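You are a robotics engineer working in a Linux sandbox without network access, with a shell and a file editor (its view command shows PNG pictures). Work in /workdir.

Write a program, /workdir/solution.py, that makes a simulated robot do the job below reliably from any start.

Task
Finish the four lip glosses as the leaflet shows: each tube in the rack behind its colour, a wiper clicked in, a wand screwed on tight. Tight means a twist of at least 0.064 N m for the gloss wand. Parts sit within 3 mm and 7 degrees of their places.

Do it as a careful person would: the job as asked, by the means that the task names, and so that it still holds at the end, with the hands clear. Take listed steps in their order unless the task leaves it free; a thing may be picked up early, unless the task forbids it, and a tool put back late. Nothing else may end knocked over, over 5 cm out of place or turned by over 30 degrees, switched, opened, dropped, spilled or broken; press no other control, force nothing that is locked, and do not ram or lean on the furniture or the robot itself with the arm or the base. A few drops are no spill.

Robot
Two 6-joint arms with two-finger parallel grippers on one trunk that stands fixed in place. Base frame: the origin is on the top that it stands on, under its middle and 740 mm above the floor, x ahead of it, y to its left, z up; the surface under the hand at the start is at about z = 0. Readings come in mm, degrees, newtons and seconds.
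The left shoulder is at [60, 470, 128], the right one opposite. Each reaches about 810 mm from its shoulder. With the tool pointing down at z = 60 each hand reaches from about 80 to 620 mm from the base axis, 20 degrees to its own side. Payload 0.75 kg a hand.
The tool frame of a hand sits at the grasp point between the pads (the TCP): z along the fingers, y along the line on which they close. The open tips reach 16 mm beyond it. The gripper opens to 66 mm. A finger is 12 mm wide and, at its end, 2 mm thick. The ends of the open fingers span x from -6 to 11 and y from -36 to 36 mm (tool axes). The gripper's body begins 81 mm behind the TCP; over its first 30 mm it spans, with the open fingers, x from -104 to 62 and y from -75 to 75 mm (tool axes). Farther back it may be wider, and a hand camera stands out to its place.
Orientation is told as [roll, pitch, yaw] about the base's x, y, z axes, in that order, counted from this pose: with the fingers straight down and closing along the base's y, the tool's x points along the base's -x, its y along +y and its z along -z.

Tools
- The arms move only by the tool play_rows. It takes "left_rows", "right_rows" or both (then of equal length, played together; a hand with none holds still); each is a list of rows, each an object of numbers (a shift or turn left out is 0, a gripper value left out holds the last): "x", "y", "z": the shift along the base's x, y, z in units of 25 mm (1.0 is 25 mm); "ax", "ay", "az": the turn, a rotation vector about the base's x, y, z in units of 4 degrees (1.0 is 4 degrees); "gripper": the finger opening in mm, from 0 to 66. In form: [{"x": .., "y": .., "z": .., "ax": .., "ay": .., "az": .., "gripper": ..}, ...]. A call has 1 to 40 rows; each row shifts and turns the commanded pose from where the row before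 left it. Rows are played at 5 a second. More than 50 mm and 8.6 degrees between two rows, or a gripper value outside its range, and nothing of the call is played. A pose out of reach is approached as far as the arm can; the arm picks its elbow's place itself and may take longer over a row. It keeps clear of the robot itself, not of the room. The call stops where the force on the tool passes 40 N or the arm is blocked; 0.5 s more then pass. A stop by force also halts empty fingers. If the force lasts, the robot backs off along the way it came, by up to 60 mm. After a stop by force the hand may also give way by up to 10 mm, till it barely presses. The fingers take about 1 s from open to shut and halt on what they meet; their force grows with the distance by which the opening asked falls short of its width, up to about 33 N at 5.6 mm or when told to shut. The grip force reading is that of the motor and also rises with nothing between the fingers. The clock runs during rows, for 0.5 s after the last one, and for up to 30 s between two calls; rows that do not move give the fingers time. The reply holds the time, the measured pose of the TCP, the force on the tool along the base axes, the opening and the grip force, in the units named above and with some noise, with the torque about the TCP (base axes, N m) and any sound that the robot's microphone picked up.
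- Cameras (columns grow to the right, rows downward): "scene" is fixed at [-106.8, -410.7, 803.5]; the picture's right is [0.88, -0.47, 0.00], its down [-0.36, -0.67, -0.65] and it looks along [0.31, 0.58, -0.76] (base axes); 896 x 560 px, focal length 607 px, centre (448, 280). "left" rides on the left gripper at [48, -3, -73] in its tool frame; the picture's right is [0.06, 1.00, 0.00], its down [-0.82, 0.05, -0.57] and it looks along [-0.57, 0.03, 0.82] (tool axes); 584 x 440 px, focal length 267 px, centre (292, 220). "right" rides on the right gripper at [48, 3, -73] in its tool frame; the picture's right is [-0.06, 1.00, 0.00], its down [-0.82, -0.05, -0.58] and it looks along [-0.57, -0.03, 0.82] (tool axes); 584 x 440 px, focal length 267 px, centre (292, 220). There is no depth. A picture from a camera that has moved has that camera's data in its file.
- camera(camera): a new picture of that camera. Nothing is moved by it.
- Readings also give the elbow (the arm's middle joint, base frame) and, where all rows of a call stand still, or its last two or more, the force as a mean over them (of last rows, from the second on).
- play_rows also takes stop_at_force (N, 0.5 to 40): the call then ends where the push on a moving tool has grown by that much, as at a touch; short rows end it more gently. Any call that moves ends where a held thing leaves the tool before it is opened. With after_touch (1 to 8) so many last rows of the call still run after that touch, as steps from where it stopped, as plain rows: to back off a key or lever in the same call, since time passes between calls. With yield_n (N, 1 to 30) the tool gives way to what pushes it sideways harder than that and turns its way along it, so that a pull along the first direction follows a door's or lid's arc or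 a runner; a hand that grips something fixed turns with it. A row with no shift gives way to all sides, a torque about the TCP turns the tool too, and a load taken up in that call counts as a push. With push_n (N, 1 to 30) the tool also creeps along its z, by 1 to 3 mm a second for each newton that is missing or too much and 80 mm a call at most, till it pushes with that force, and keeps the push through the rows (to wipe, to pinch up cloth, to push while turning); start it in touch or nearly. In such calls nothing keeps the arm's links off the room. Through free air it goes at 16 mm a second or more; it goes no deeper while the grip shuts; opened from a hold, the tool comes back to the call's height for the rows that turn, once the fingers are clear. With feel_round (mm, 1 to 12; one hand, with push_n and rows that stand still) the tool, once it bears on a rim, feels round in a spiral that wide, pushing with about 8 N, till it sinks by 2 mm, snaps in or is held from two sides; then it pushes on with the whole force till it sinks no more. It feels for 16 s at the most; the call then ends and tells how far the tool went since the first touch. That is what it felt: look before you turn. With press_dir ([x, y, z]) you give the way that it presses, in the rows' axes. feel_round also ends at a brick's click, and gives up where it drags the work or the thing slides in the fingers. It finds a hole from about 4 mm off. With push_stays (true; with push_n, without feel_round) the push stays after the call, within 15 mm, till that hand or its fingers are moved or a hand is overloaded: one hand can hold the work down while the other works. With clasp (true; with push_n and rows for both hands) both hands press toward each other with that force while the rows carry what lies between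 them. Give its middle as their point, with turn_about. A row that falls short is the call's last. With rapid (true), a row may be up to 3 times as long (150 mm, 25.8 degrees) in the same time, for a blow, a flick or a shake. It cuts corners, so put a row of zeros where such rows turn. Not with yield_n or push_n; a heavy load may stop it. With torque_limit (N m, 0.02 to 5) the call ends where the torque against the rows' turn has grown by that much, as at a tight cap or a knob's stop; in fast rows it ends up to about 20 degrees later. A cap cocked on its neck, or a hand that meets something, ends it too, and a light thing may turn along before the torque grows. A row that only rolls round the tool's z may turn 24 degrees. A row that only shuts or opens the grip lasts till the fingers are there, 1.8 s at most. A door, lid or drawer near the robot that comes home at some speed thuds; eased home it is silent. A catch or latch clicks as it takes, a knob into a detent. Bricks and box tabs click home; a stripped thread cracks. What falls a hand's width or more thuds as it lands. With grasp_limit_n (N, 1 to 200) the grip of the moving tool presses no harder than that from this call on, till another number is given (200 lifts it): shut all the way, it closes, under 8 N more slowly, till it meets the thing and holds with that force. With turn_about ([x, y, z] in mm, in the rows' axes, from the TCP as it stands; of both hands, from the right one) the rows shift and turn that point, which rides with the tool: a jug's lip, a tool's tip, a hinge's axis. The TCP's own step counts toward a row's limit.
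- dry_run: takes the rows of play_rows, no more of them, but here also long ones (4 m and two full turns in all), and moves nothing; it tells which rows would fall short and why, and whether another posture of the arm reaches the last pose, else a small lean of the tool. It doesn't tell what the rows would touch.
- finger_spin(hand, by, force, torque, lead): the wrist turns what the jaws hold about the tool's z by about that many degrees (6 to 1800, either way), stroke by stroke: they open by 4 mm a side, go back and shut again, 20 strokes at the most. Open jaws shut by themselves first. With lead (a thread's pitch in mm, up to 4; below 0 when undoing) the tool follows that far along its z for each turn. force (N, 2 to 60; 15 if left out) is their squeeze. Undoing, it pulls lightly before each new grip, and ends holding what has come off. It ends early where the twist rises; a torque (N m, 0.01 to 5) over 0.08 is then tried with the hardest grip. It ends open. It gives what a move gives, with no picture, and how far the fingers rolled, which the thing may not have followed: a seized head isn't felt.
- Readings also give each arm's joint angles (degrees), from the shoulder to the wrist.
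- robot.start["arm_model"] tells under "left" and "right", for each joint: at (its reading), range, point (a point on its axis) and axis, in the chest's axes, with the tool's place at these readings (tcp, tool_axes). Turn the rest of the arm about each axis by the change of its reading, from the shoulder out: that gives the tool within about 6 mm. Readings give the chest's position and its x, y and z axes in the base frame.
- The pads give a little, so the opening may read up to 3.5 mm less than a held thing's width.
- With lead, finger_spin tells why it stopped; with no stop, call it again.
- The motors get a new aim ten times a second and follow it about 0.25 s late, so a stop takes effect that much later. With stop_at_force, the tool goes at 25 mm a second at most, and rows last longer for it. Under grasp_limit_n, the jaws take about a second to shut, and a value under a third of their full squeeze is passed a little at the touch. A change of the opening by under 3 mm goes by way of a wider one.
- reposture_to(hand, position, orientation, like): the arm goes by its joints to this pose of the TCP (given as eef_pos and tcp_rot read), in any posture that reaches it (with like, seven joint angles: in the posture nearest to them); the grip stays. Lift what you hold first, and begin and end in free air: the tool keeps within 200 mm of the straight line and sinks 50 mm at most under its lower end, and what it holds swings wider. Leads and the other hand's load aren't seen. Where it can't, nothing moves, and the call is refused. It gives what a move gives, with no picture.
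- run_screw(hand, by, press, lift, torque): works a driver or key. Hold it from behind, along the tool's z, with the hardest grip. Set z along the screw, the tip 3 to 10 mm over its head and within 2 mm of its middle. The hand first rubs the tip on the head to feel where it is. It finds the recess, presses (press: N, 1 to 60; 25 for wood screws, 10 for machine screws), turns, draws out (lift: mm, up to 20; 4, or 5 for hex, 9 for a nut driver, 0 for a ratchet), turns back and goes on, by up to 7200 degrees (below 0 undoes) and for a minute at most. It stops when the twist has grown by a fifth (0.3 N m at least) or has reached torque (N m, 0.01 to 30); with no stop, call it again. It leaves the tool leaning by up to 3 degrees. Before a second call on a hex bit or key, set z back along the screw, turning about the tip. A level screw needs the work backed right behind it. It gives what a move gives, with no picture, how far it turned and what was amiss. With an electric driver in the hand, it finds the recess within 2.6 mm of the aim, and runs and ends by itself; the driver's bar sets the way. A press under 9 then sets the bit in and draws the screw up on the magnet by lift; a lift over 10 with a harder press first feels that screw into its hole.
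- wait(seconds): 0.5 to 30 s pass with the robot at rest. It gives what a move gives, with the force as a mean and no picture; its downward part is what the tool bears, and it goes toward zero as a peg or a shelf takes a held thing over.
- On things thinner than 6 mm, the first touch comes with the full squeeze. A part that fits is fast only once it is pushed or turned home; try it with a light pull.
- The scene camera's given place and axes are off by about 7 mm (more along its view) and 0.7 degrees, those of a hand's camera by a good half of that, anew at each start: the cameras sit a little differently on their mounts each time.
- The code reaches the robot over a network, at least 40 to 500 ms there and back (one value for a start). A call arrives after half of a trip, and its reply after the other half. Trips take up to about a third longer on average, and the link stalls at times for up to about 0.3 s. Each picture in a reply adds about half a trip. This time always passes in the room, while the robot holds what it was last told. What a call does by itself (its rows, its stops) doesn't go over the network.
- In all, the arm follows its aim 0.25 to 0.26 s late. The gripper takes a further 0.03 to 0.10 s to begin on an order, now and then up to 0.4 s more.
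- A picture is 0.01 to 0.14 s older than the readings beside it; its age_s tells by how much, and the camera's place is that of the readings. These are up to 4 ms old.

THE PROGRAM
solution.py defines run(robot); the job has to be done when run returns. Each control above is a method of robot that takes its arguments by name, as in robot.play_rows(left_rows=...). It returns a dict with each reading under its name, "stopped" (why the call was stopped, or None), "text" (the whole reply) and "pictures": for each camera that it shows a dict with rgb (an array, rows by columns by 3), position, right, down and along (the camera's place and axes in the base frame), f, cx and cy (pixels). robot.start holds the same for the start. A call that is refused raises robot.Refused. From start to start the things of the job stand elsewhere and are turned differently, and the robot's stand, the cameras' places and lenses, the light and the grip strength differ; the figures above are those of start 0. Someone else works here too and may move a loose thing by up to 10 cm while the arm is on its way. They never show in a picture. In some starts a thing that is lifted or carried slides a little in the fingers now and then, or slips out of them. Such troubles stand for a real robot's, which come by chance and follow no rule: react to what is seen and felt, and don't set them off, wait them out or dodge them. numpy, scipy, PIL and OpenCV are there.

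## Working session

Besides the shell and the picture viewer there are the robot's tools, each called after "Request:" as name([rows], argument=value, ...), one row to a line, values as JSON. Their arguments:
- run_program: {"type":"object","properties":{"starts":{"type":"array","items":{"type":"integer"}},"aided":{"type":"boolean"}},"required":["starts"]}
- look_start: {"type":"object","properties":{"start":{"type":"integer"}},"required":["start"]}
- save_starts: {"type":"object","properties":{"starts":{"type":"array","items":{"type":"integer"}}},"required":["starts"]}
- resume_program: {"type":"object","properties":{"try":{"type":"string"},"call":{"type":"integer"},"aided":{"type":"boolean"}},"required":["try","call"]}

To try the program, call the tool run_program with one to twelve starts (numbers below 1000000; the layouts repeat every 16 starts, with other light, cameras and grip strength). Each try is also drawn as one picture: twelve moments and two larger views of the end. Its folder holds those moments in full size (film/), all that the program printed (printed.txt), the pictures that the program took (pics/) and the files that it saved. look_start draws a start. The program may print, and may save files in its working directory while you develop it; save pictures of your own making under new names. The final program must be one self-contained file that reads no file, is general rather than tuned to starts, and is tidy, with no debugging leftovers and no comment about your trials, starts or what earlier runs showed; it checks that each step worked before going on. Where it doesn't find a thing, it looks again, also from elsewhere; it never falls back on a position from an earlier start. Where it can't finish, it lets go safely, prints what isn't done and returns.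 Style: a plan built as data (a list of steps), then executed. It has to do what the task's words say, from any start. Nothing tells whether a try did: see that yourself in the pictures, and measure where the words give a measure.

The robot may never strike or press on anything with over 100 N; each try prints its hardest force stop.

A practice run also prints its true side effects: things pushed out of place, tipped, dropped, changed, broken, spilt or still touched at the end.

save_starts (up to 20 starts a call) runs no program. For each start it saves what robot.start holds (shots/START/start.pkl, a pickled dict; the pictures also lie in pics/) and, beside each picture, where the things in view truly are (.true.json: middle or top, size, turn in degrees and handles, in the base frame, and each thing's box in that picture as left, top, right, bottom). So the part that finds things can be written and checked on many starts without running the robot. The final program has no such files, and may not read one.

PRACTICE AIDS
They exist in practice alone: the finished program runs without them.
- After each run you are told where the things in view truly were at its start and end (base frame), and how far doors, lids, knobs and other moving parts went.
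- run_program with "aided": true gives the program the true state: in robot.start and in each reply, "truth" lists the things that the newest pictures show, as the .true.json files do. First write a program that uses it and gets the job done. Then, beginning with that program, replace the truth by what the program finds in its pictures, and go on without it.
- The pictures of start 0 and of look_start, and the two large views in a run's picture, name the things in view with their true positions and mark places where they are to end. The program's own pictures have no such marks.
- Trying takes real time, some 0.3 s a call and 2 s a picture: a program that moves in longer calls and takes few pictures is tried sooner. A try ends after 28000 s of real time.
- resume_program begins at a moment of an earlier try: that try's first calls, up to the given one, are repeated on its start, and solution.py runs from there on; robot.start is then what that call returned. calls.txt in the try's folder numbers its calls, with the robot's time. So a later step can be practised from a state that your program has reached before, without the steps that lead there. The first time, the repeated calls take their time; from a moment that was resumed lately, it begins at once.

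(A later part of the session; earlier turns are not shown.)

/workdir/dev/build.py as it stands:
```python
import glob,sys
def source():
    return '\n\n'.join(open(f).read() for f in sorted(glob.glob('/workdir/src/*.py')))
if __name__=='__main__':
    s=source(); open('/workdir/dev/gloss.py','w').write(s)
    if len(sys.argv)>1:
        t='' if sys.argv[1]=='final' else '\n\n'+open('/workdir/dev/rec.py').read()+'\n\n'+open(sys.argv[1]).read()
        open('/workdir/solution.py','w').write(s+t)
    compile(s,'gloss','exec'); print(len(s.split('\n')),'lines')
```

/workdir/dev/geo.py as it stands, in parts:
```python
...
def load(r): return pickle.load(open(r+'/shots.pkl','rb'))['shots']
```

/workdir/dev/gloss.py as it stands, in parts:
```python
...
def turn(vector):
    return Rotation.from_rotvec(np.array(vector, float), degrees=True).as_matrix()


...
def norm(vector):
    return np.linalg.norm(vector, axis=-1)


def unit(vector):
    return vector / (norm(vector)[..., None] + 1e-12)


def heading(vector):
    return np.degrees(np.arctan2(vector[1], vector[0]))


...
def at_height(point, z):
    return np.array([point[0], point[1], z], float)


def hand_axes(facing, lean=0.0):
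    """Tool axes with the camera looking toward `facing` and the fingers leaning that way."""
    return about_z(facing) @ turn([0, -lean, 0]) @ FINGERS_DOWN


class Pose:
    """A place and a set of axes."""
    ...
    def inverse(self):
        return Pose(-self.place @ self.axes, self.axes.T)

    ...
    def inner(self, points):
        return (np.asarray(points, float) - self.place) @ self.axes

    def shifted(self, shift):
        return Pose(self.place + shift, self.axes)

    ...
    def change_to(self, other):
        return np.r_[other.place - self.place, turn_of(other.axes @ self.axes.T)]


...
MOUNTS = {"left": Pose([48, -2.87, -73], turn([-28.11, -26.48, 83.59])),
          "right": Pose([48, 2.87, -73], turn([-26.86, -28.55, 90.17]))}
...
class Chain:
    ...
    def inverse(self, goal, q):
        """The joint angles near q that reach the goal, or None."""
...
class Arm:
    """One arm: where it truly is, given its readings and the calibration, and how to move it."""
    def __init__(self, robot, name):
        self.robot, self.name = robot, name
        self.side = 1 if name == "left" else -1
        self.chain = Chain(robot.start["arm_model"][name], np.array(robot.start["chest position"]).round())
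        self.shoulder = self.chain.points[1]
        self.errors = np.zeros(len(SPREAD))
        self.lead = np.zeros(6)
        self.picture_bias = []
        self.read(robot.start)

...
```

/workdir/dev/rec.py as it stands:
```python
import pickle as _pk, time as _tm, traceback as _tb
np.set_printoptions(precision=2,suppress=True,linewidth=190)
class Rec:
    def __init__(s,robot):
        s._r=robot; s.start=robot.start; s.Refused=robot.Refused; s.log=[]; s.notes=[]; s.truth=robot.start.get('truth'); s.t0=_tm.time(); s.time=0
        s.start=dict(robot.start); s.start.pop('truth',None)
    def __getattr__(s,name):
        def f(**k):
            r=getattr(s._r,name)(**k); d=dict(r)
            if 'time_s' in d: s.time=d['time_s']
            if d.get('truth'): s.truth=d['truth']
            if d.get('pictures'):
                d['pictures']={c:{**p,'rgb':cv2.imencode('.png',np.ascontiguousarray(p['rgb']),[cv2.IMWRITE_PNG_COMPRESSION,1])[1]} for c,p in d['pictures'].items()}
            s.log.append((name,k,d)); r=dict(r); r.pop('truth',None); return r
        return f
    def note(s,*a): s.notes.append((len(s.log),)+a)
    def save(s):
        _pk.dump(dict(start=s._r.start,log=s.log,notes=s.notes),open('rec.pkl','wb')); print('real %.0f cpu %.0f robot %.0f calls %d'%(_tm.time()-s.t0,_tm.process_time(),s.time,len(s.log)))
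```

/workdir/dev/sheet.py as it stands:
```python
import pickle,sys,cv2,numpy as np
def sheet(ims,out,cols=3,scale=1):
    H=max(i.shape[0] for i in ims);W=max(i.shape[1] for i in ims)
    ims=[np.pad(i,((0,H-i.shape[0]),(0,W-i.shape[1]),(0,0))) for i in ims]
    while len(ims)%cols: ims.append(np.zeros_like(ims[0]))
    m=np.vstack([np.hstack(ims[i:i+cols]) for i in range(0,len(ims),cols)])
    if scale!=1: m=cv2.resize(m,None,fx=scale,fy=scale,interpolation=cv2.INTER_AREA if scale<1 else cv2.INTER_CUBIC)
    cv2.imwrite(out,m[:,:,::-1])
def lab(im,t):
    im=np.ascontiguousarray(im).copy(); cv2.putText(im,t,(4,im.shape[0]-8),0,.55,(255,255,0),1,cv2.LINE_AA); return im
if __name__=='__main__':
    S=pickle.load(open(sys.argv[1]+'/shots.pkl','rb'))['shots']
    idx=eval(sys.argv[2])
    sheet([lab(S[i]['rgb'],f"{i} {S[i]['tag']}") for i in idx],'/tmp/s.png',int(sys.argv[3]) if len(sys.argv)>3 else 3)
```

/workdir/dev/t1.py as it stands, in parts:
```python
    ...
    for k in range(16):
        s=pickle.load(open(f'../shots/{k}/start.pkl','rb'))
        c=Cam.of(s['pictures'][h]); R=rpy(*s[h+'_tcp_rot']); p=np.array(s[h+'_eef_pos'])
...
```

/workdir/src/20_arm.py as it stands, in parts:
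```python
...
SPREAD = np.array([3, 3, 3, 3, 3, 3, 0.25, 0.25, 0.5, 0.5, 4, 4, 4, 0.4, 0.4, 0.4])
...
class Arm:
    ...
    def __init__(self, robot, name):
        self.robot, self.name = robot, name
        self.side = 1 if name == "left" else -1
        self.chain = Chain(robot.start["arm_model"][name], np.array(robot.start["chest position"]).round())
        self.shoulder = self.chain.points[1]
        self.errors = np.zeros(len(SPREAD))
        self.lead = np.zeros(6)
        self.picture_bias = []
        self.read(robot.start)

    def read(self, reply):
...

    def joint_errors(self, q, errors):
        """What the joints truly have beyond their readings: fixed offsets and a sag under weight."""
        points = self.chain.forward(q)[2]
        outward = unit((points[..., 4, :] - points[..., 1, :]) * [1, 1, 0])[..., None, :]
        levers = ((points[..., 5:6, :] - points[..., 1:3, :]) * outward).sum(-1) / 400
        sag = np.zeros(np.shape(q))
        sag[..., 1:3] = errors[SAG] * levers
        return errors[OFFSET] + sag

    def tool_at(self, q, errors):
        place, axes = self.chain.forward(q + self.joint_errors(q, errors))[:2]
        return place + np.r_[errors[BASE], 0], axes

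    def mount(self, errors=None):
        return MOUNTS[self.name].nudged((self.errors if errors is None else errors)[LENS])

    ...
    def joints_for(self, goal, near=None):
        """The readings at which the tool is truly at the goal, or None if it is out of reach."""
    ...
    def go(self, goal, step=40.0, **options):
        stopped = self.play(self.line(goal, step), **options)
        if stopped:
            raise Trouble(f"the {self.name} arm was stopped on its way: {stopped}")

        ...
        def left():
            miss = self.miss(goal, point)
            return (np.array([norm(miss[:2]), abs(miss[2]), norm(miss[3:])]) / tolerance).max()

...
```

View /tmp/a.png

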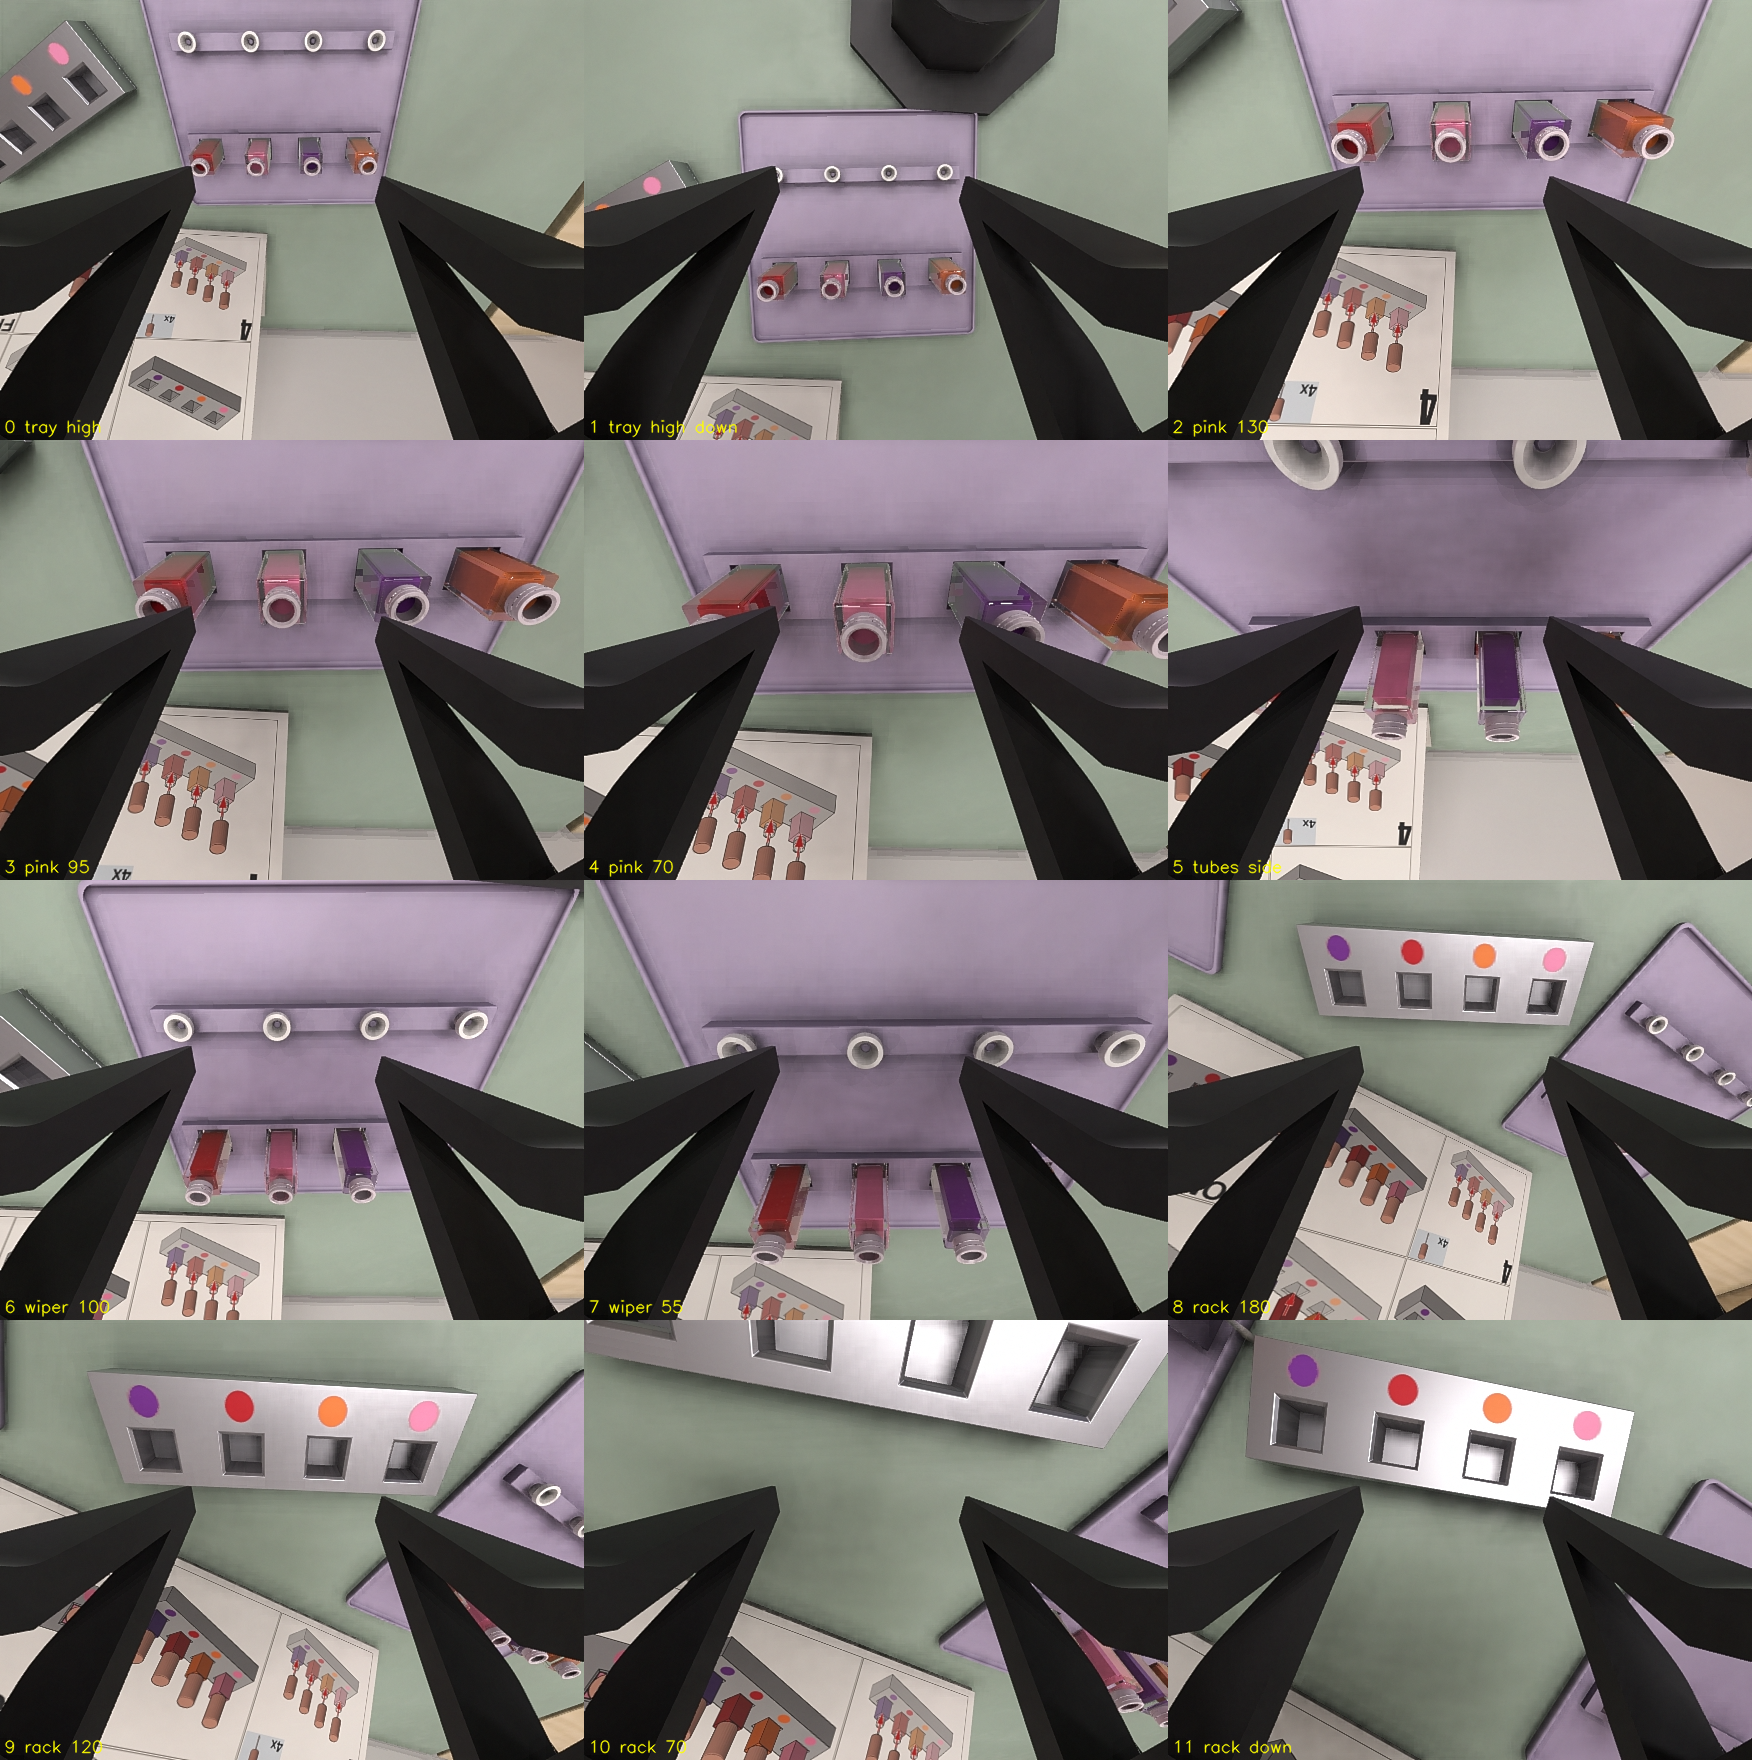

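View /tmp/s.png

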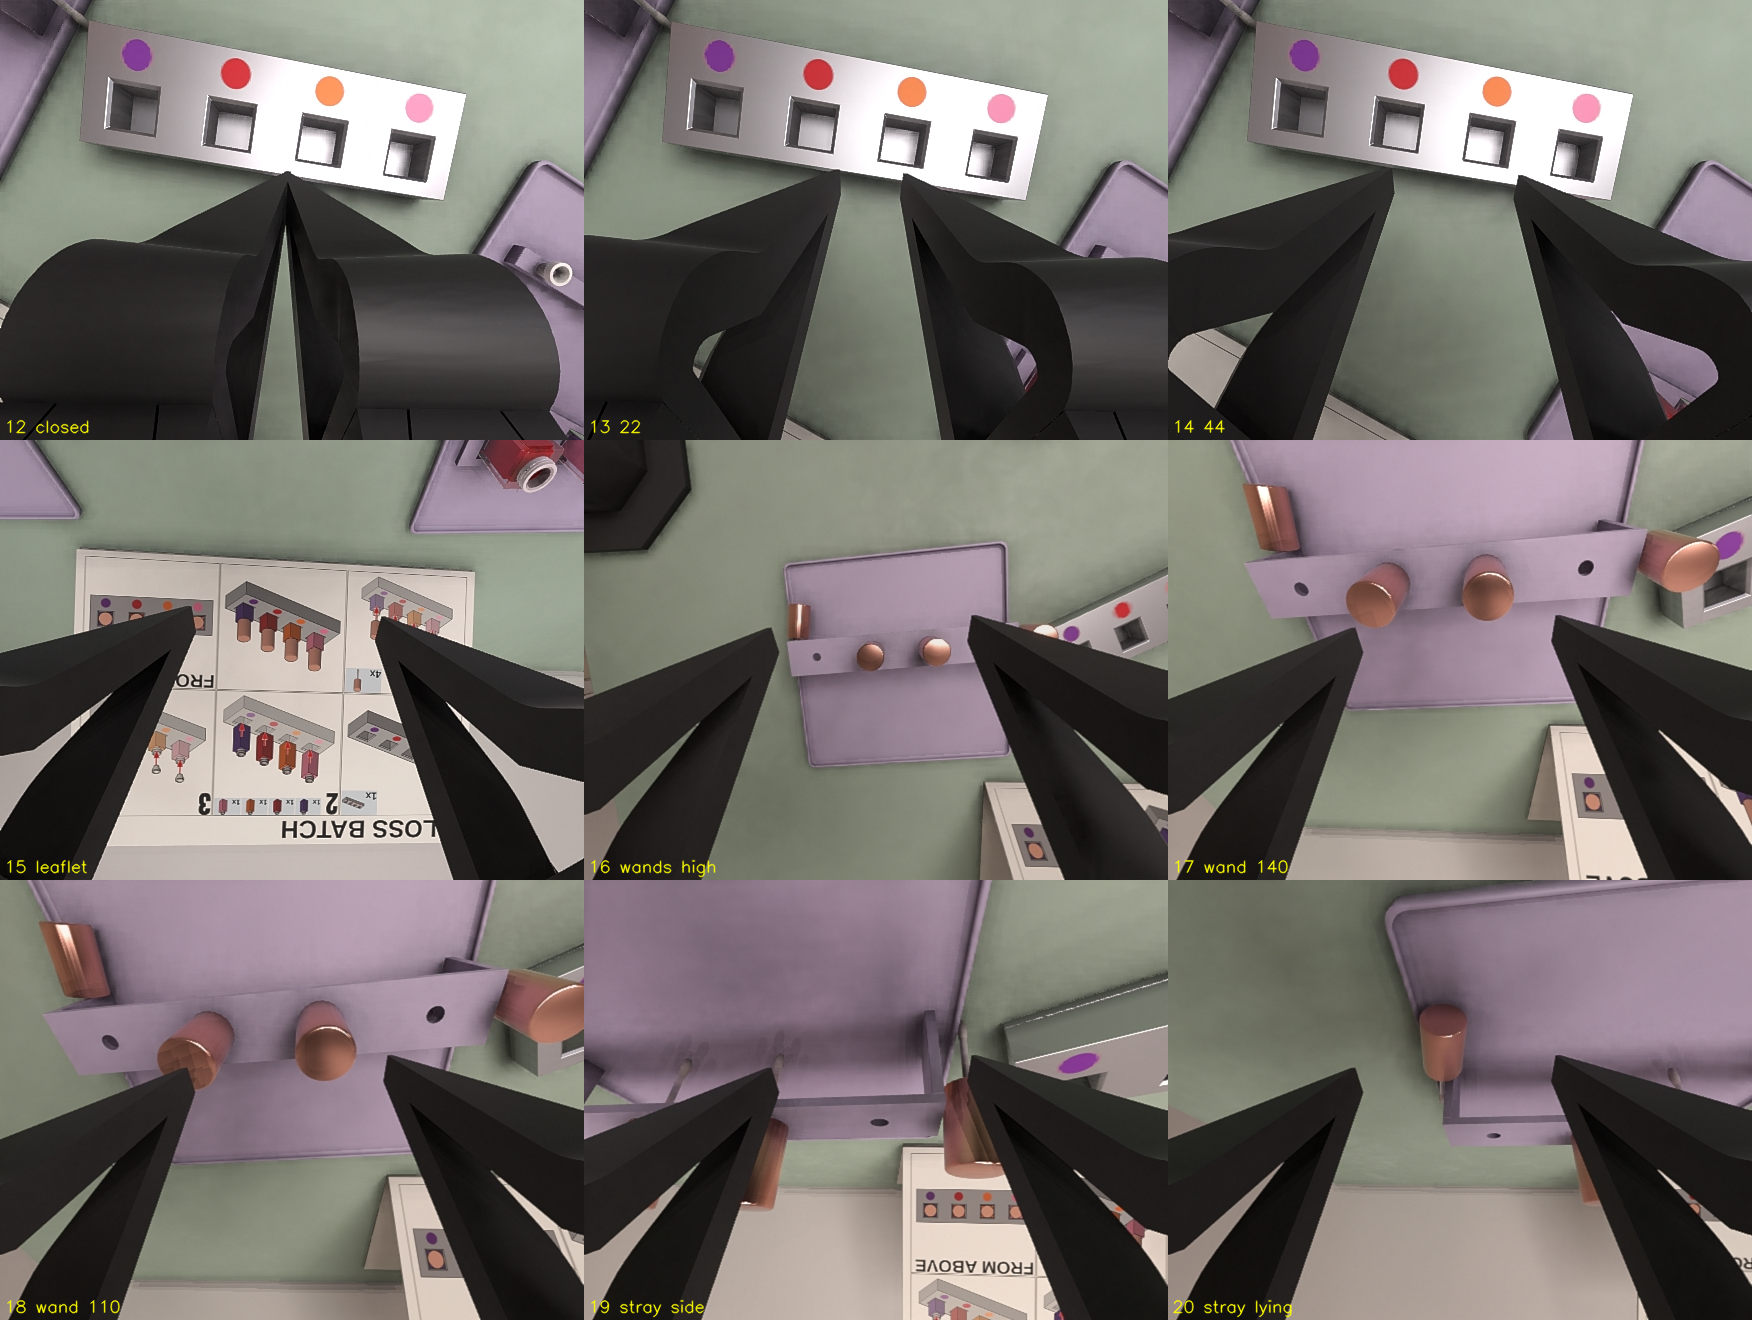

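```bash
cd /workdir/dev; cat > t9.py <<'E'
import pickle,numpy as np,cv2
from gloss import *
from sheet import *
np.set_printoptions(precision=2,suppress=True,linewidth=190)
ims=[]
for k in range(16):
    s=pickle.load(open(f'../shots/{k}/start.pkl','rb'))
    class R: start=s
    for h in('left','right'):
        a=Arm(R,h); p=s['pictures'][h]
        if k==0: print({x:y for x,y in p.items() if x!='rgb'}); print(a.chain.limits.T, a.chain.axes, a.chain.points)
        C=np.array([p['right'],p['down'],p['along']]).T
        t=Pose(p['position'],Rotation.from_matrix(C).as_matrix())@MOUNTS[h].inverse()
        f=p['rgb'].astype('f4'); g=f[...,1]; green=(g-(f[...,0]+f[...,2])/2)/(g+10)
        m=(green>.05)&(g>60); l=(green<-.07)&(f[...,2]>g*1.05)&(g>60)&(green>-.3)
        M=np.median(f[m],0); L=np.median(f[l],0) if l.sum()>500 else np.zeros(3)
        print(k,h,a.reading.change_to(t),p['f'],'mat',M,M/M[1],'lav',L/M, a.reading.place)
        if h=='left': ims.append(lab(p['rgb'],str(k)))
sheet(ims,'/tmp/s.png',4,.7)
E
python build.py; python t9.py
```

```text
325 lines
{'position': array([314.8, 379.3, 371.8]), 'right': array([-0.06,  1.  ,  0.01]), 'down': array([0.83, 0.04, 0.56]), 'along': array([ 0.56,  0.04, -0.83]), 'f': 267.1, 'cx': 292.0, 'cy': 220.0, 'age_s': 0.024}
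[[-175. -104.    2. -175. -105. -175.]
 [ 175.   70.  178.  175.  126.  175.]] [[ 0.    0.   -1.  ]
 [ 0.28  0.96  0.  ]
 [ 0.28  0.96  0.  ]
 [-0.94  0.27 -0.21]
 [ 0.28  0.96  0.  ]
 [ 0.02 -0.01  1.  ]] [[ 60.  470.   80. ]
 [ 60.  470.  128. ]
 [ 83.4 463.2 432.9]
 [271.  408.7 475.8]
 [364.8 381.4 497.2]
 [362.7 382.1 392.5]]
0 left [ 0.58 -0.1   0.35  0.11  0.09 -0.02] 267.1 mat [151. 159. 143.] [0.95 1.   0.9 ] lav [1.11 0.94 1.19] [360.7 382.9 297.5]
{'position': array([302.5, -30.6, 288.3]), 'right': array([ 0.05,  1.  , -0.02]), 'down': array([ 0.82, -0.03,  0.56]), 'along': array([ 0.56, -0.04, -0.83]), 'f': 267.1, 'cx': 292.0, 'cy': 220.0, 'age_s': 0.017}
[[-175. -104.    2. -175. -105. -175.]
 [ 175.   70.  178.  175.  126.  175.]] [[ 0.    0.    1.  ]
 [-0.83  0.55  0.  ]
 [-0.83  0.55  0.  ]
 [ 0.52  0.78  0.34]
 [-0.83  0.55  0.  ]
 [-0.01 -0.02 -1.  ]] [[  60.  -470.    80. ]
 [  60.  -470.   128. ]
 [ 195.7 -266.4  311.5]
 [ 299.9 -110.1  380.2]
 [ 352.   -31.9  414.6]
 [ 350.6  -33.9  309.8]]
0 right [ 0.02  1.27 -0.1   0.15 -0.   -0.03] 267.1 mat [133. 138. 120.] [0.96 1.   0.87] lav [1.2  1.   1.28] [349.5 -35.4 214.8]
1 left [ 0.54 -0.62  0.22 -0.04  0.1  -0.09] 267.1 mat [124. 146. 138.] [0.85 1.   0.95] lav [1.09 0.89 1.16] [349.1 230.8 245.2]
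1 right [ 0.72  1.06 -0.39  0.02 -0.01 -0.01] 267.1 mat [121. 133. 117.] [0.91 1.   0.88] lav [1.12 0.92 1.21] [348.5 -49.3 216. ]
2 left [ 0.11  0.77  0.33 -0.05  0.07 -0.07] 267.1 mat [125. 142. 134.] [0.88 1.   0.94] lav [1.11 0.91 1.18] [323.  142.3 217.3]
2 right [-1.48 -1.11 -0.14 -0.02  0.01 -0.03] 267.1 mat [113. 125. 117.] [0.9  1.   0.94] lav [1.16 0.96 1.25] [ 316.8 -154.6  218.2]
3 left [ 0.06 -0.68 -0.03 -0.06  0.03  0.  ] 267.1 mat [126. 131. 113.] [0.96 1.   0.86] lav [1.15 0.95 1.25] [329.  128.4 217.2]
3 right [ 1.12  1.34 -0.49 -0.06 -0.01 -0.05] 267.1 mat [ 99. 102.  86.] [0.97 1.   0.84] lav [1.2  0.98 1.29] [ 323.1 -139.7  217.4]
4 left [ 1.16  0.03  0.6  -0.02 -0.01 -0.  ] 267.1 mat [137. 140. 123.] [0.98 1.   0.88] lav [1.09 0.93 1.19] [303.3 289.1 288.6]
4 right [-0.62  1.35 -0.09  0.02 -0.03  0.03] 267.1 mat [125. 130. 117.] [0.96 1.   0.9 ] lav [1.06 0.88 1.13] [286.6  -2.9 215.6]
5 left [ 0.37  0.58  0.17 -0.05  0.03 -0.08] 267.1 mat [127. 134. 115.] [0.95 1.   0.86] lav [1.09 0.89 1.17] [343.2  79.3 216.6]
5 right [-1.4  -0.18 -0.26 -0.01  0.02 -0.15] 267.1 mat [124. 135. 120.] [0.92 1.   0.89] lav [1.11 0.92 1.19] [ 313.7 -160.9  218.4]
6 left [ 0.    0.74  0.1  -0.11  0.08  0.07] 267.1 mat [128. 142. 130.] [0.9  1.   0.92] lav [1.06 0.87 1.13] [290.3 203.5 291.1]
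6 right [-0.38 -1.02 -0.22  0.01  0.02  0.06] 267.1 mat [142. 157. 144.] [0.9  1.   0.92] lav [1.13 0.93 1.22] [286.1 -19.7 214.8]
7 left [ 0.46  0.6   0.34 -0.   -0.05  0.03] 267.1 mat [120. 125. 103.] [0.96 1.   0.82] lav [1.12 0.91 1.2 ] [320.4 149.4 217.4]
7 right [-0.94  0.95 -0.01  0.04 -0.12 -0.01] 267.1 mat [146. 153. 128.] [0.95 1.   0.84] lav [1.14 0.95 1.23] [ 315.1 -158.5  217.5]
8 left [ 0.47 -0.71  0.31 -0.02  0.09  0.04] 267.1 mat [134. 143. 122.] [0.94 1.   0.85] lav [1.08 0.9  1.16] [332.1 254.9 278.7]
8 right [ 0.73  1.63 -0.66  0.04  0.06  0.03] 267.1 mat [122. 128. 109.] [0.95 1.   0.85] lav [1.05 0.86 1.1 ] [342.5 -78.3 216.7]
9 left [-0.56  0.33  0.56  0.04  0.02  0.03] 267.1 mat [121. 126. 109.] [0.96 1.   0.87] lav [1.07 0.88 1.17] [284.7  45.9 262.7]
9 right [ 0.6  -1.69 -0.25  0.04 -0.05 -0.03] 267.1 mat [117. 119.  99.] [0.98 1.   0.83] lav [1.24 1.03 1.35] [ 397.  -247.3  217.1]
10 left [ 0.19 -0.78  0.39 -0.08  0.01 -0.07] 267.1 mat [129. 138. 123.] [0.93 1.   0.89] lav [1.12 0.93 1.2 ] [318.  154.2 245.7]
10 right [ 1.31  0.51 -0.03 -0.    0.03 -0.04] 267.1 mat [146. 153. 134.] [0.95 1.   0.88] lav [1.04 0.87 1.11] [ 335.1 -107.4  216.9]
11 left [ 0.2   0.7   0.4   0.04 -0.   -0.06] 267.1 mat [116. 130. 118.] [0.89 1.   0.91] lav [1.13 0.92 1.2 ] [332.  119.7 217. ]
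11 right [-1.17 -0.78 -0.3   0.14 -0.03 -0.06] 267.1 mat [109. 118. 104.] [0.92 1.   0.88] lav [1.14 0.94 1.22] [ 301.4 -183.6  261.3]
12 left [ 0.17 -0.76  0.18 -0.02  0.13 -0.04] 267.1 mat [170. 171. 141.] [0.99 1.   0.82] lav [1.02 0.86 1.12] [326.9 132.8 217.7]
12 right [ 1.23  0.47 -0.08 -0.01  0.07 -0.05] 267.1 mat [109. 114.  96.] [0.96 1.   0.84] lav [1.2  0.99 1.3 ] [ 309.8 -169.6  265.4]
13 left [-0.52 -0.06  0.28  0.04  0.12 -0.09] 267.1 mat [156. 165. 143.] [0.95 1.   0.87] lav [1.1  0.93 1.18] [332.2 121.2 261.1]
13 right [ 0.82 -1.55 -0.11  0.04  0.09 -0.06] 267.1 mat [145. 152. 131.] [0.95 1.   0.86] lav [1.19 1.   1.28] [ 311.  -167.8  284. ]
14 left [ 0.22  0.7   0.24 -0.04  0.06 -0.01] 267.1 mat [139. 143. 122.] [0.97 1.   0.85] lav [1.1  0.91 1.19] [318.6 152.8 262. ]
14 right [-0.75 -1.09 -0.28  0.04  0.05 -0.02] 267.1 mat [110. 116. 100.] [0.95 1.   0.86] lav [1.19 0.99 1.3 ] [ 307.8 -173.1  278.5]
15 left [-0.05  0.47  0.04  0.    0.09  0.08] 267.1 mat [109. 122. 108.] [0.89 1.   0.89] lav [1.06 0.88 1.17] [327.3 131.5 217.2]
15 right [-0.66 -0.53 -0.23  0.    0.12  0.06] 267.1 mat [111. 121. 107.] [0.92 1.   0.88] lav [1.14 0.93 1.19] [ 347.9 -230.7  218.8]
```

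View /tmp/s.png

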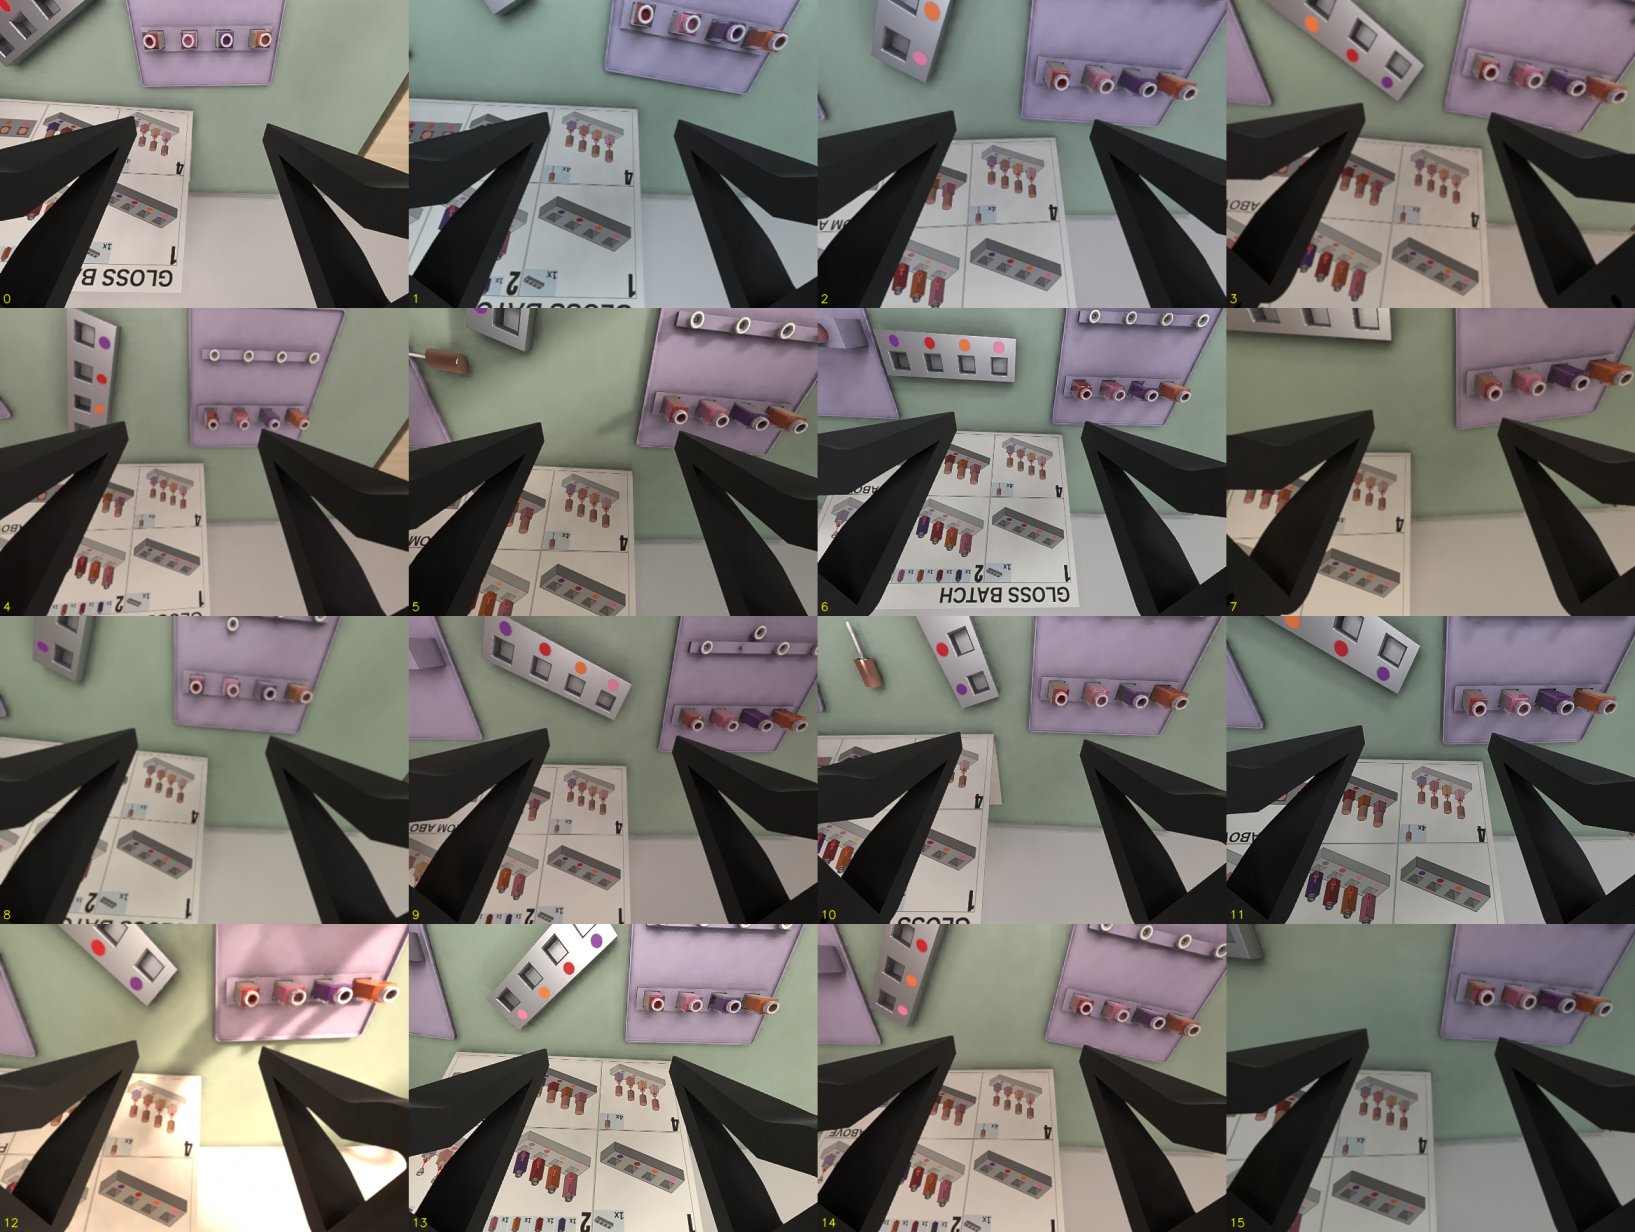

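```bash
cd /workdir; python - <<'E'
import re
s=open('src/20_arm.py').read()
s=s.replace('''        self.picture_bias = []
        self.read(robot.start)
''','''        self.mat_colours = []
        self.read(robot.start)
        self.picture_bias = self.tool_in(robot.start["pictures"][name]).place - self.reading.place
''')
s=s.replace('''    def joint_errors(self, q, errors):''','''    def tool_in(self, picture):
        axes = Rotation.from_matrix(np.array([picture["right"], picture["down"], picture["along"]]).T)
        return Pose(picture["position"], axes.as_matrix()) @ MOUNTS[self.name].inverse()

    def look(self):
        picture = self.robot.camera(camera=self.name)["pictures"][self.name]
        q = self.chain.inverse(self.tool_in(picture).shifted(-self.picture_bias), self.q)
        return View(self, self.q if q is None else q, picture)

    def joint_errors(self, q, errors):''')
open('src/20_arm.py','w').write(s)
E
cat > src/30_view.py <<'E'
# ---------------------------------------------------------------- pictures

MAT = np.array([116, 130, 116], np.float32)      # pictures are balanced to give the mat this colour


def light(rgb):
    return rgb[..., 1]


def dark(rgb):
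    return -rgb[..., 1]


def green(rgb):
    return rgb[..., 1] - (rgb[..., 0] + rgb[..., 2]) / 2


def not_green(rgb):
    return -green(rgb)


def warm(rgb):
    return rgb[..., 0] - (rgb[..., 1] + rgb[..., 2]) / 2


def vivid(rgb):
    return np.maximum(rgb[..., 0], rgb[..., 2]) - rgb[..., 1]


def share(channel, rgb):
    """A colour channel as a share of the brightness, so that shade does not change it."""
    return channel(rgb) / (rgb.max(-1) + 15)


def ring(radius, *heights):
    angles = np.linspace(0, 2 * np.pi, 32, endpoint=False)
    return np.array([[radius * np.cos(a), radius * np.sin(a), z] for z in heights for a in angles])


def box(xs, ys, zs):
    return np.array(list(itertools.product(xs, ys, zs)), float)


def finger(width, side, back):
    """Corners of a finger in tool axes, from its tip to `back` mm behind it."""
    tip = np.array([[8.3, -0.17, 16.07], [-1.38, -0.17, 16.07], [8.3, 1.91, 16.07], [-1.38, 1.91, 16.07]])
    taper = np.array([[0.202, 0.1, -1], [-0.359, 0.1, -1], [0.202, 0.434, -1], [-0.359, 0.434, -1]])
    return (np.vstack([tip, tip + back * taper]) + [0, width / 2, 0]) * [1, side, 1]


class View:
    """A picture of a hand's camera, with the joint readings at which it was taken."""

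    def __init__(self, arm, q, picture):
        self.arm, self.q, self.width = arm, q, arm.width
        self.focal, self.middle = picture["f"], np.array([picture["cx"], picture["cy"]]) - 0.5
        rgb = picture["rgb"].astype(np.float32)
        few = rgb[::4, ::4].reshape(-1, 3)
        mat = few[(share(green, few) > 0.035) & (light(few) > 60)]
        if len(mat) > 500:
            arm.mat_colours.append(np.median(mat, 0))
        self.rgb = rgb * (MAT / np.median(arm.mat_colours or [MAT], 0)).astype(np.float32)
        self.errors = None
        self.aim()

    def aim(self):
        """Bring the camera's pose, and what the fingers hide, up to date with the calibration."""
        if self.errors is self.arm.errors:
            return
        self.errors, self.tool = self.arm.errors, self.arm.pose(self.q)
        self.camera = self.tool @ self.arm.mount()
        self.hidden = np.zeros(self.rgb.shape[:2], np.uint8)
        for side in (1, -1):
            knuckle = box((-45, 19), side * (self.width / 2 + np.array([8, 90])), (-30, -45))
            for solid in (finger(self.width, side, 66), knuckle):
                self.hidden |= self.silhouette(self.tool.outer(solid))
        self.hidden = cv2.dilate(self.hidden, np.ones((7, 7)))

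    def pixels(self, points):
        seen = self.camera.inner(points)
        return seen[..., :2] / np.maximum(seen[..., 2:], 5) * self.focal + self.middle

    def rays(self, pixels):
        slopes = (np.asarray(pixels, float) - self.middle) / self.focal
        return unit(np.concatenate([slopes, np.ones_like(slopes[..., :1])], -1) @ self.camera.axes.T)

    def hit(self, pixels, z):
        """Where the rays through these pixels meet the level z."""
        rays = self.rays(pixels)
        return self.camera.place + rays * (z - self.camera.place[2]) / np.minimum(rays[..., 2:], -0.05)

    def sample(self, pixels, image=None):
        image = self.rgb if image is None else image
        grid = np.reshape(pixels, (-1, np.shape(pixels)[-2], 2)).astype(np.float32)
        values = cv2.remap(image, grid, None, cv2.INTER_LINEAR, borderMode=cv2.BORDER_REPLICATE)
        return values.reshape(np.shape(pixels)[:-1] + image.shape[2:])

    def shows(self, pixels, margin=3, fingers=True):
        inside = np.all((pixels > margin) & (pixels < np.array(self.rgb.shape[1::-1]) - 1 - margin), -1)
        return inside & (self.sample(pixels, self.hidden) == 0) if fingers else inside

    def silhouette(self, points):
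        hull = cv2.convexHull(np.clip(self.pixels(points) * 16, -1e5, 1e5).round().astype(np.int32))
        return cv2.fillConvexPoly(np.zeros(self.rgb.shape[:2], np.uint8), hull, 1, shift=4)

    def outline(self, points):
        """Points round the outline of a convex solid, and the outward directions there in the picture."""
        pixels = self.pixels(points)
        first = cv2.convexHull(pixels.astype(np.float32), returnPoints=False)[:, 0]
        second = np.roll(first, -1)
        sides = pixels[second] - pixels[first]
        ends = np.r_[0, np.cumsum(norm(sides))]
        marks = np.linspace(0, ends[-1], int(np.clip(ends[-1] / 2.5, 16, 120)), endpoint=False)
        side, part = np.divmod(np.interp(marks, ends, np.arange(len(ends))), 1)
        side = side.astype(int) % len(first)
        along = points[first][side] + part[:, None] * (points[second] - points[first])[side]
        return along, unit(sides[side]) @ [[0, -1], [1, 0]]

    def edges(self, pixels, normals, channel, reach):
        """Seek, along each normal, the step by which the channel falls outward. Gives offsets and sizes."""
        offsets = np.arange(-reach - 1.5, reach + 1.6, 0.5)
        lines = pixels[:, None] + normals[:, None] * offsets[:, None]
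        beside = (normals @ [[0, 0.8], [-0.8, 0]])[:, None]
        profile = channel(self.sample(lines - beside) + self.sample(lines) + self.sample(lines + beside)) / 3
        fall = profile[:, :-2] - profile[:, 2:]
        fall = cv2.GaussianBlur(fall, (5, 1), 1.0)
        before, here, after = fall[:, :-2], fall[:, 1:-1], fall[:, 2:]
        peaks = here * (here >= before) * (here >= after) * np.exp(-(offsets[2:-2] / (1.2 * reach)) ** 2)
        best = np.arange(len(pixels)), peaks.argmax(1)
        bend = np.minimum(before - 2 * here + after, -1e-6)[best]
        offset = offsets[2:-2][best[1]] + 0.25 * np.clip((before - after)[best] / bend, -2, 2)
        return offset, np.where(peaks[best] > 0, here[best], 0)

    def trace(self, shape, pose, reach, fingers=True):
        """Match a shape's outlines with edges. Gives its points, their edges' pixels, normals, and a count."""
        found, count = [], 0
        for solid, channel in shape:
            points, normals = self.outline(pose.outer(solid))
            pixels = self.pixels(points)
            shown = self.shows(pixels, fingers=fingers)
            offset, size = self.edges(pixels, normals, channel, reach)
            good = shown & (size > 1.5)
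            found.append(np.c_[pose.inner(points), pixels + normals * offset[:, None], normals][good])
            count += shown.sum()
        return *np.split(np.vstack(found), [3, 5], axis=1), count


def fit(views, shape, guess, spread, reaches=(6, 4, 2.5, 2), fingers=True):
    """Fit a shape's pose to pictures. `spread` tells how far it may shift and turn in its own axes.

    Gives the pose and the share of the outline that lies on edges.
    """
    spread, change, pose = np.array(spread, float), np.zeros(6), guess
    for reach in reaches:
        traces = [view.trace(shape, pose, reach, fingers) for view in views]
        for _ in range(3):
            misses, slopes = [], []
            for view, (points, pixels, normals, _) in zip(views, traces):
                seen = view.camera.inner(pose.outer(points))
                across = (normals * seen[:, :2]).sum(1) / seen[:, 2]
                push = np.c_[normals, -across] * view.focal / seen[:, 2:] @ view.camera.axes.T @ guess.axes
                lever = points @ pose.axes.T @ guess.axes
                slopes.append(np.c_[push, np.radians(np.cross(lever, push))] * spread)
                misses.append(((pixels - view.middle) * normals).sum(1) - across * view.focal)
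            misses, slopes = np.concatenate(misses), np.vstack(slopes)
            weighted = slopes.T / (1 + (misses * 3 / reach) ** 2)
            change += np.linalg.solve(weighted @ slopes + np.eye(6), weighted @ misses - change)
            pose = guess @ Pose((change * spread)[:3], turn((change * spread)[3:]))
    return pose, np.exp(-misses ** 2 / 1.5).sum() / max(sum(trace[3] for trace in traces), 12)
E
cat > src/40_calibration.py <<'E'
# ---------------------------------------------------------------- calibration

class Calibration:
    """Learns each arm's joint offsets and camera mount from what the cameras see of things at rest.

    A sighting ties points of a body to pixels. A body keeps one placement (x, y, turn) for as long
    as nothing touches it and the sightings agree; the fingertips are points of the tool itself.
    """

    def __init__(self, arms):
        self.arms = arms
        self.postures = {arm: [] for arm in arms}
        self.rows = {arm: np.zeros((0, 10)) for arm in arms}
        self.placements = np.zeros((0, 3))
        self.resting = {}
        self.cost = 0.0

    def record(self, view, placement, points, pixels, normals, sigma):
        self.postures[view.arm].append(view.q)
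        labels = np.tile([len(self.postures[view.arm]) - 1, placement, view.focal / sigma], (len(points), 1))
        rows = np.c_[labels, points, (pixels - view.middle) / view.focal, normals]
        self.rows[view.arm] = np.vstack([self.rows[view.arm], rows])

    def see_fingers(self, view):
        """Sight the straight edges at the fingertips, which tell how the camera sits on the hand."""
        shape = [(finger(view.width, side, 22), dark) for side in (1, -1)]
        shifts = box(np.arange(-12, 13, 4), np.arange(-9, 10, 3), (0,))
        traces = [view.trace(shape, view.tool.shifted(view.tool.axes @ shift), 6, False) for shift in shifts]
        contrast = [self.finger_contrast(view, pixels, normals) for _, pixels, normals, _ in traces]
        guess = view.tool.shifted(view.tool.axes @ shifts[np.argmax(contrast)])
        pose, score = fit([view], shape, guess, [6, 6, 6, 0.4, 0.4, 0.4], (14, 9, 5, 3, 2), False)
        points, pixels, normals, _ = view.trace(shape, pose, 2, False)
        good = (points[:, 2] > -5) & (norm(view.pixels(pose.outer(points)) - pixels) < 0.8)
        if score > 0.55:
            self.record(view, -1, points[good], pixels[good], normals[good], 1.2)

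    @staticmethod
    def finger_contrast(view, pixels, normals):
        inside, outside = (light(view.sample(pixels + step * normals)) for step in (-3, 3))
        return ((inside < 0.45 * MAT[1]) & (outside > 1.7 * inside)).sum()

    def see(self, view, body, pose, points, pixels, sigma=0.3):
        """Sight points of a body. It gets a new placement unless they agree with the one it has."""
        points, pixels = np.repeat(points, 2, 0), np.repeat(pixels, 2, 0)
        normals = np.tile(np.eye(2), (len(points) // 2, 1))
        before = [arm.errors for arm in self.arms], self.placements, self.rows[view.arm], self.cost
        if body in self.resting:
            self.record(view, self.resting[body], points, pixels, normals, sigma)
            if self.solve() < before[3] + 20 + 2.5 * len(points):
                return
            errors, self.placements, self.rows[view.arm], _ = before
            for arm, old in zip(self.arms, errors):
                arm.errors = old
        self.resting[body] = len(self.placements)
        self.placements = np.vstack([self.placements, [*pose.place[:2], heading(pose.axes[:, 0])]])
        self.record(view, self.resting[body], points, pixels, normals, sigma)
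        self.solve()

    def touched(self):
        self.resting = {}

    def misses(self, arm, errors, placements):
        rows = self.rows[arm]
        posture, placement = rows[:, :2].astype(int).T
        weight, points, slopes, normals = rows[:, 2], rows[:, 3:6], rows[:, 6:8], rows[:, 8:]
        x, y, angle = np.vstack([placements, np.zeros(3)])[placement].T
        flat = (points[:, 0] + 1j * points[:, 1]) * np.exp(1j * np.radians(angle))
        place, axes = arm.tool_at(np.array(self.postures[arm]), errors)
        outer = np.c_[flat.real + x, flat.imag + y, points[:, 2]] - place[posture]
        seen = arm.mount(errors).inner(np.where(placement[:, None] < 0, points, (outer[:, None] @ axes[posture])[:, 0]))
        return ((seen[:, :2] / seen[:, 2:] - slopes) * normals).sum(1) * weight

    def solve(self):
        """Gauss-Newton over both arms' errors and all placements. Gives the cost that is left."""
        count = len(SPREAD)
        first = count * len(self.arms)
        for _ in range(10):
            prior = np.r_[np.tile(SPREAD, len(self.arms)) ** -2.0, np.full(self.placements.size, 1e-6)]
            offsets = np.r_[np.concatenate([arm.errors for arm in self.arms]), np.zeros(self.placements.size)]
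            matrix, pull, self.cost = np.diag(prior), -prior * offsets, prior @ offsets ** 2
            for i, arm in enumerate(self.arms):
                if not len(self.rows[arm]):
                    continue
                misses = self.misses(arm, arm.errors, self.placements)
                slopes = np.zeros((len(misses), len(prior)))
                for j, step in enumerate(np.eye(count) * 1e-3):
                    slopes[:, i * count + j] = (self.misses(arm, arm.errors + step, self.placements) - misses) * 1e3
                placement = self.rows[arm][:, 1].astype(int)
                for j, step in enumerate(np.eye(3) * 1e-3):
                    slope = (self.misses(arm, arm.errors, self.placements + step) - misses) * 1e3
                    slopes[np.flatnonzero(placement >= 0), first + 3 * placement[placement >= 0] + j] = slope[placement >= 0]
                softness = np.sqrt(1 + misses ** 2 / 4)
                matrix, pull = matrix + slopes.T / softness @ slopes, pull - slopes.T / softness @ misses
                self.cost += 8 * (softness - 1).sum()
            step = np.linalg.solve(matrix, pull)
            for i, arm in enumerate(self.arms):
                arm.errors = arm.errors + step[i * count:(i + 1) * count]
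            self.placements = self.placements + step[first:].reshape(-1, 3)
            if step @ pull < 0.05:
                break
        return self.cost
E
cat > dev/e2.py <<'E'
def run(robot):
    r=Rec(robot); rng=np.random.default_rng(2)
    try:
        A={h:Arm(r,h) for h in('left','right')}
        T={}
        def shot(a,tag):
            a.look(); r.note('view',a.name,tag)
            for t in r.truth:
                if not any(u['name']==t['name'] and norm(np.array(u['centre'])-t['centre'])<8 for u in T.values()): T[len(T)]=t
        for a in A.values(): a.go(Pose(at_height(a.pose().place,270)+[-30,a.side*40,0],hand_axes(0)))
        for a in A.values(): a.go(Pose([250,a.side*420,280],hand_axes(0)))
        for a in A.values():
            for p,f,l in(((330,350,260),0,-10),((170,330,250),0,0),((180,140,250),0,0),((300,110,250),0,0)):
                a.go(Pose(np.array(p)*[1,a.side,1],hand_axes(f,l))); shot(a,'survey')
            rack=np.array([t for t in T.values() if 'rack' in t['name']][0]['centre'])
            def aimat(c,f,l,d):
                ax=hand_axes(f,l); ray=ax@[-np.sin(np.radians(13)),0,np.cos(np.radians(13))]
                return Pose(c-d*ray-ax@[48,0,-73],ax)
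            hd=heading(rack-a.shoulder)
            for df,l,d in((0,10,230),(-60,0,250),(60,15,250),(100,0,270),(0,-20,260),(-30,30,240)):
                for dl in(0,10,20,30):
                    g=aimat(rack,hd+a.side*df,l+dl,d)
                    if a.joints_for(g) is not None and g.place[0]<380: a.go(g); shot(a,'rack'); break
            a.go(Pose([250,a.side*250,260],hand_axes(0)))
            names=('wiper','gloss tube') if a.side>0 else ('gloss wand',)
            for n in names:
                L=[t for t in T.values() if n in t['name']]
                normal=lambda t:abs(t['centre'][2]-{'wiper':21,'gloss tube':35,'gloss wand':52}[n])<2
                todo=[t for t in L if not normal(t)]+[t for t in L if normal(t)][1:2]
                for t in todo:
                    c=np.array(t['centre']); hd=heading(c-a.shoulder); c[2]=t['foot_top_z'][1]-8
                    for df,l in((-40,5),(50,10),(0,-20))[:2 if normal(t) else 3]:
                        for d in range(150,260,10):
                            g=aimat(c,hd+a.side*df,l,d)
                            if g.place[2]>(105 if n=='wiper' else 145) and a.joints_for(g) is not None and g.place[0]<385:
                                a.go(Pose(at_height(a.pose().place,190),a.pose().axes)) if norm((g.place-a.pose().place)[:2])>90 and a.pose().place[2]<180 else 0
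                                a.go(g); shot(a,n); break
            a.go(Pose(at_height(a.pose().place,220),a.pose().axes))
            a.go(Pose([250,a.side*420,280],hand_axes(0)))
    except Exception: _tb.print_exc()
    finally:
        r.save()
E
cd dev; python build.py e2.py
```

```text
609 lines
```

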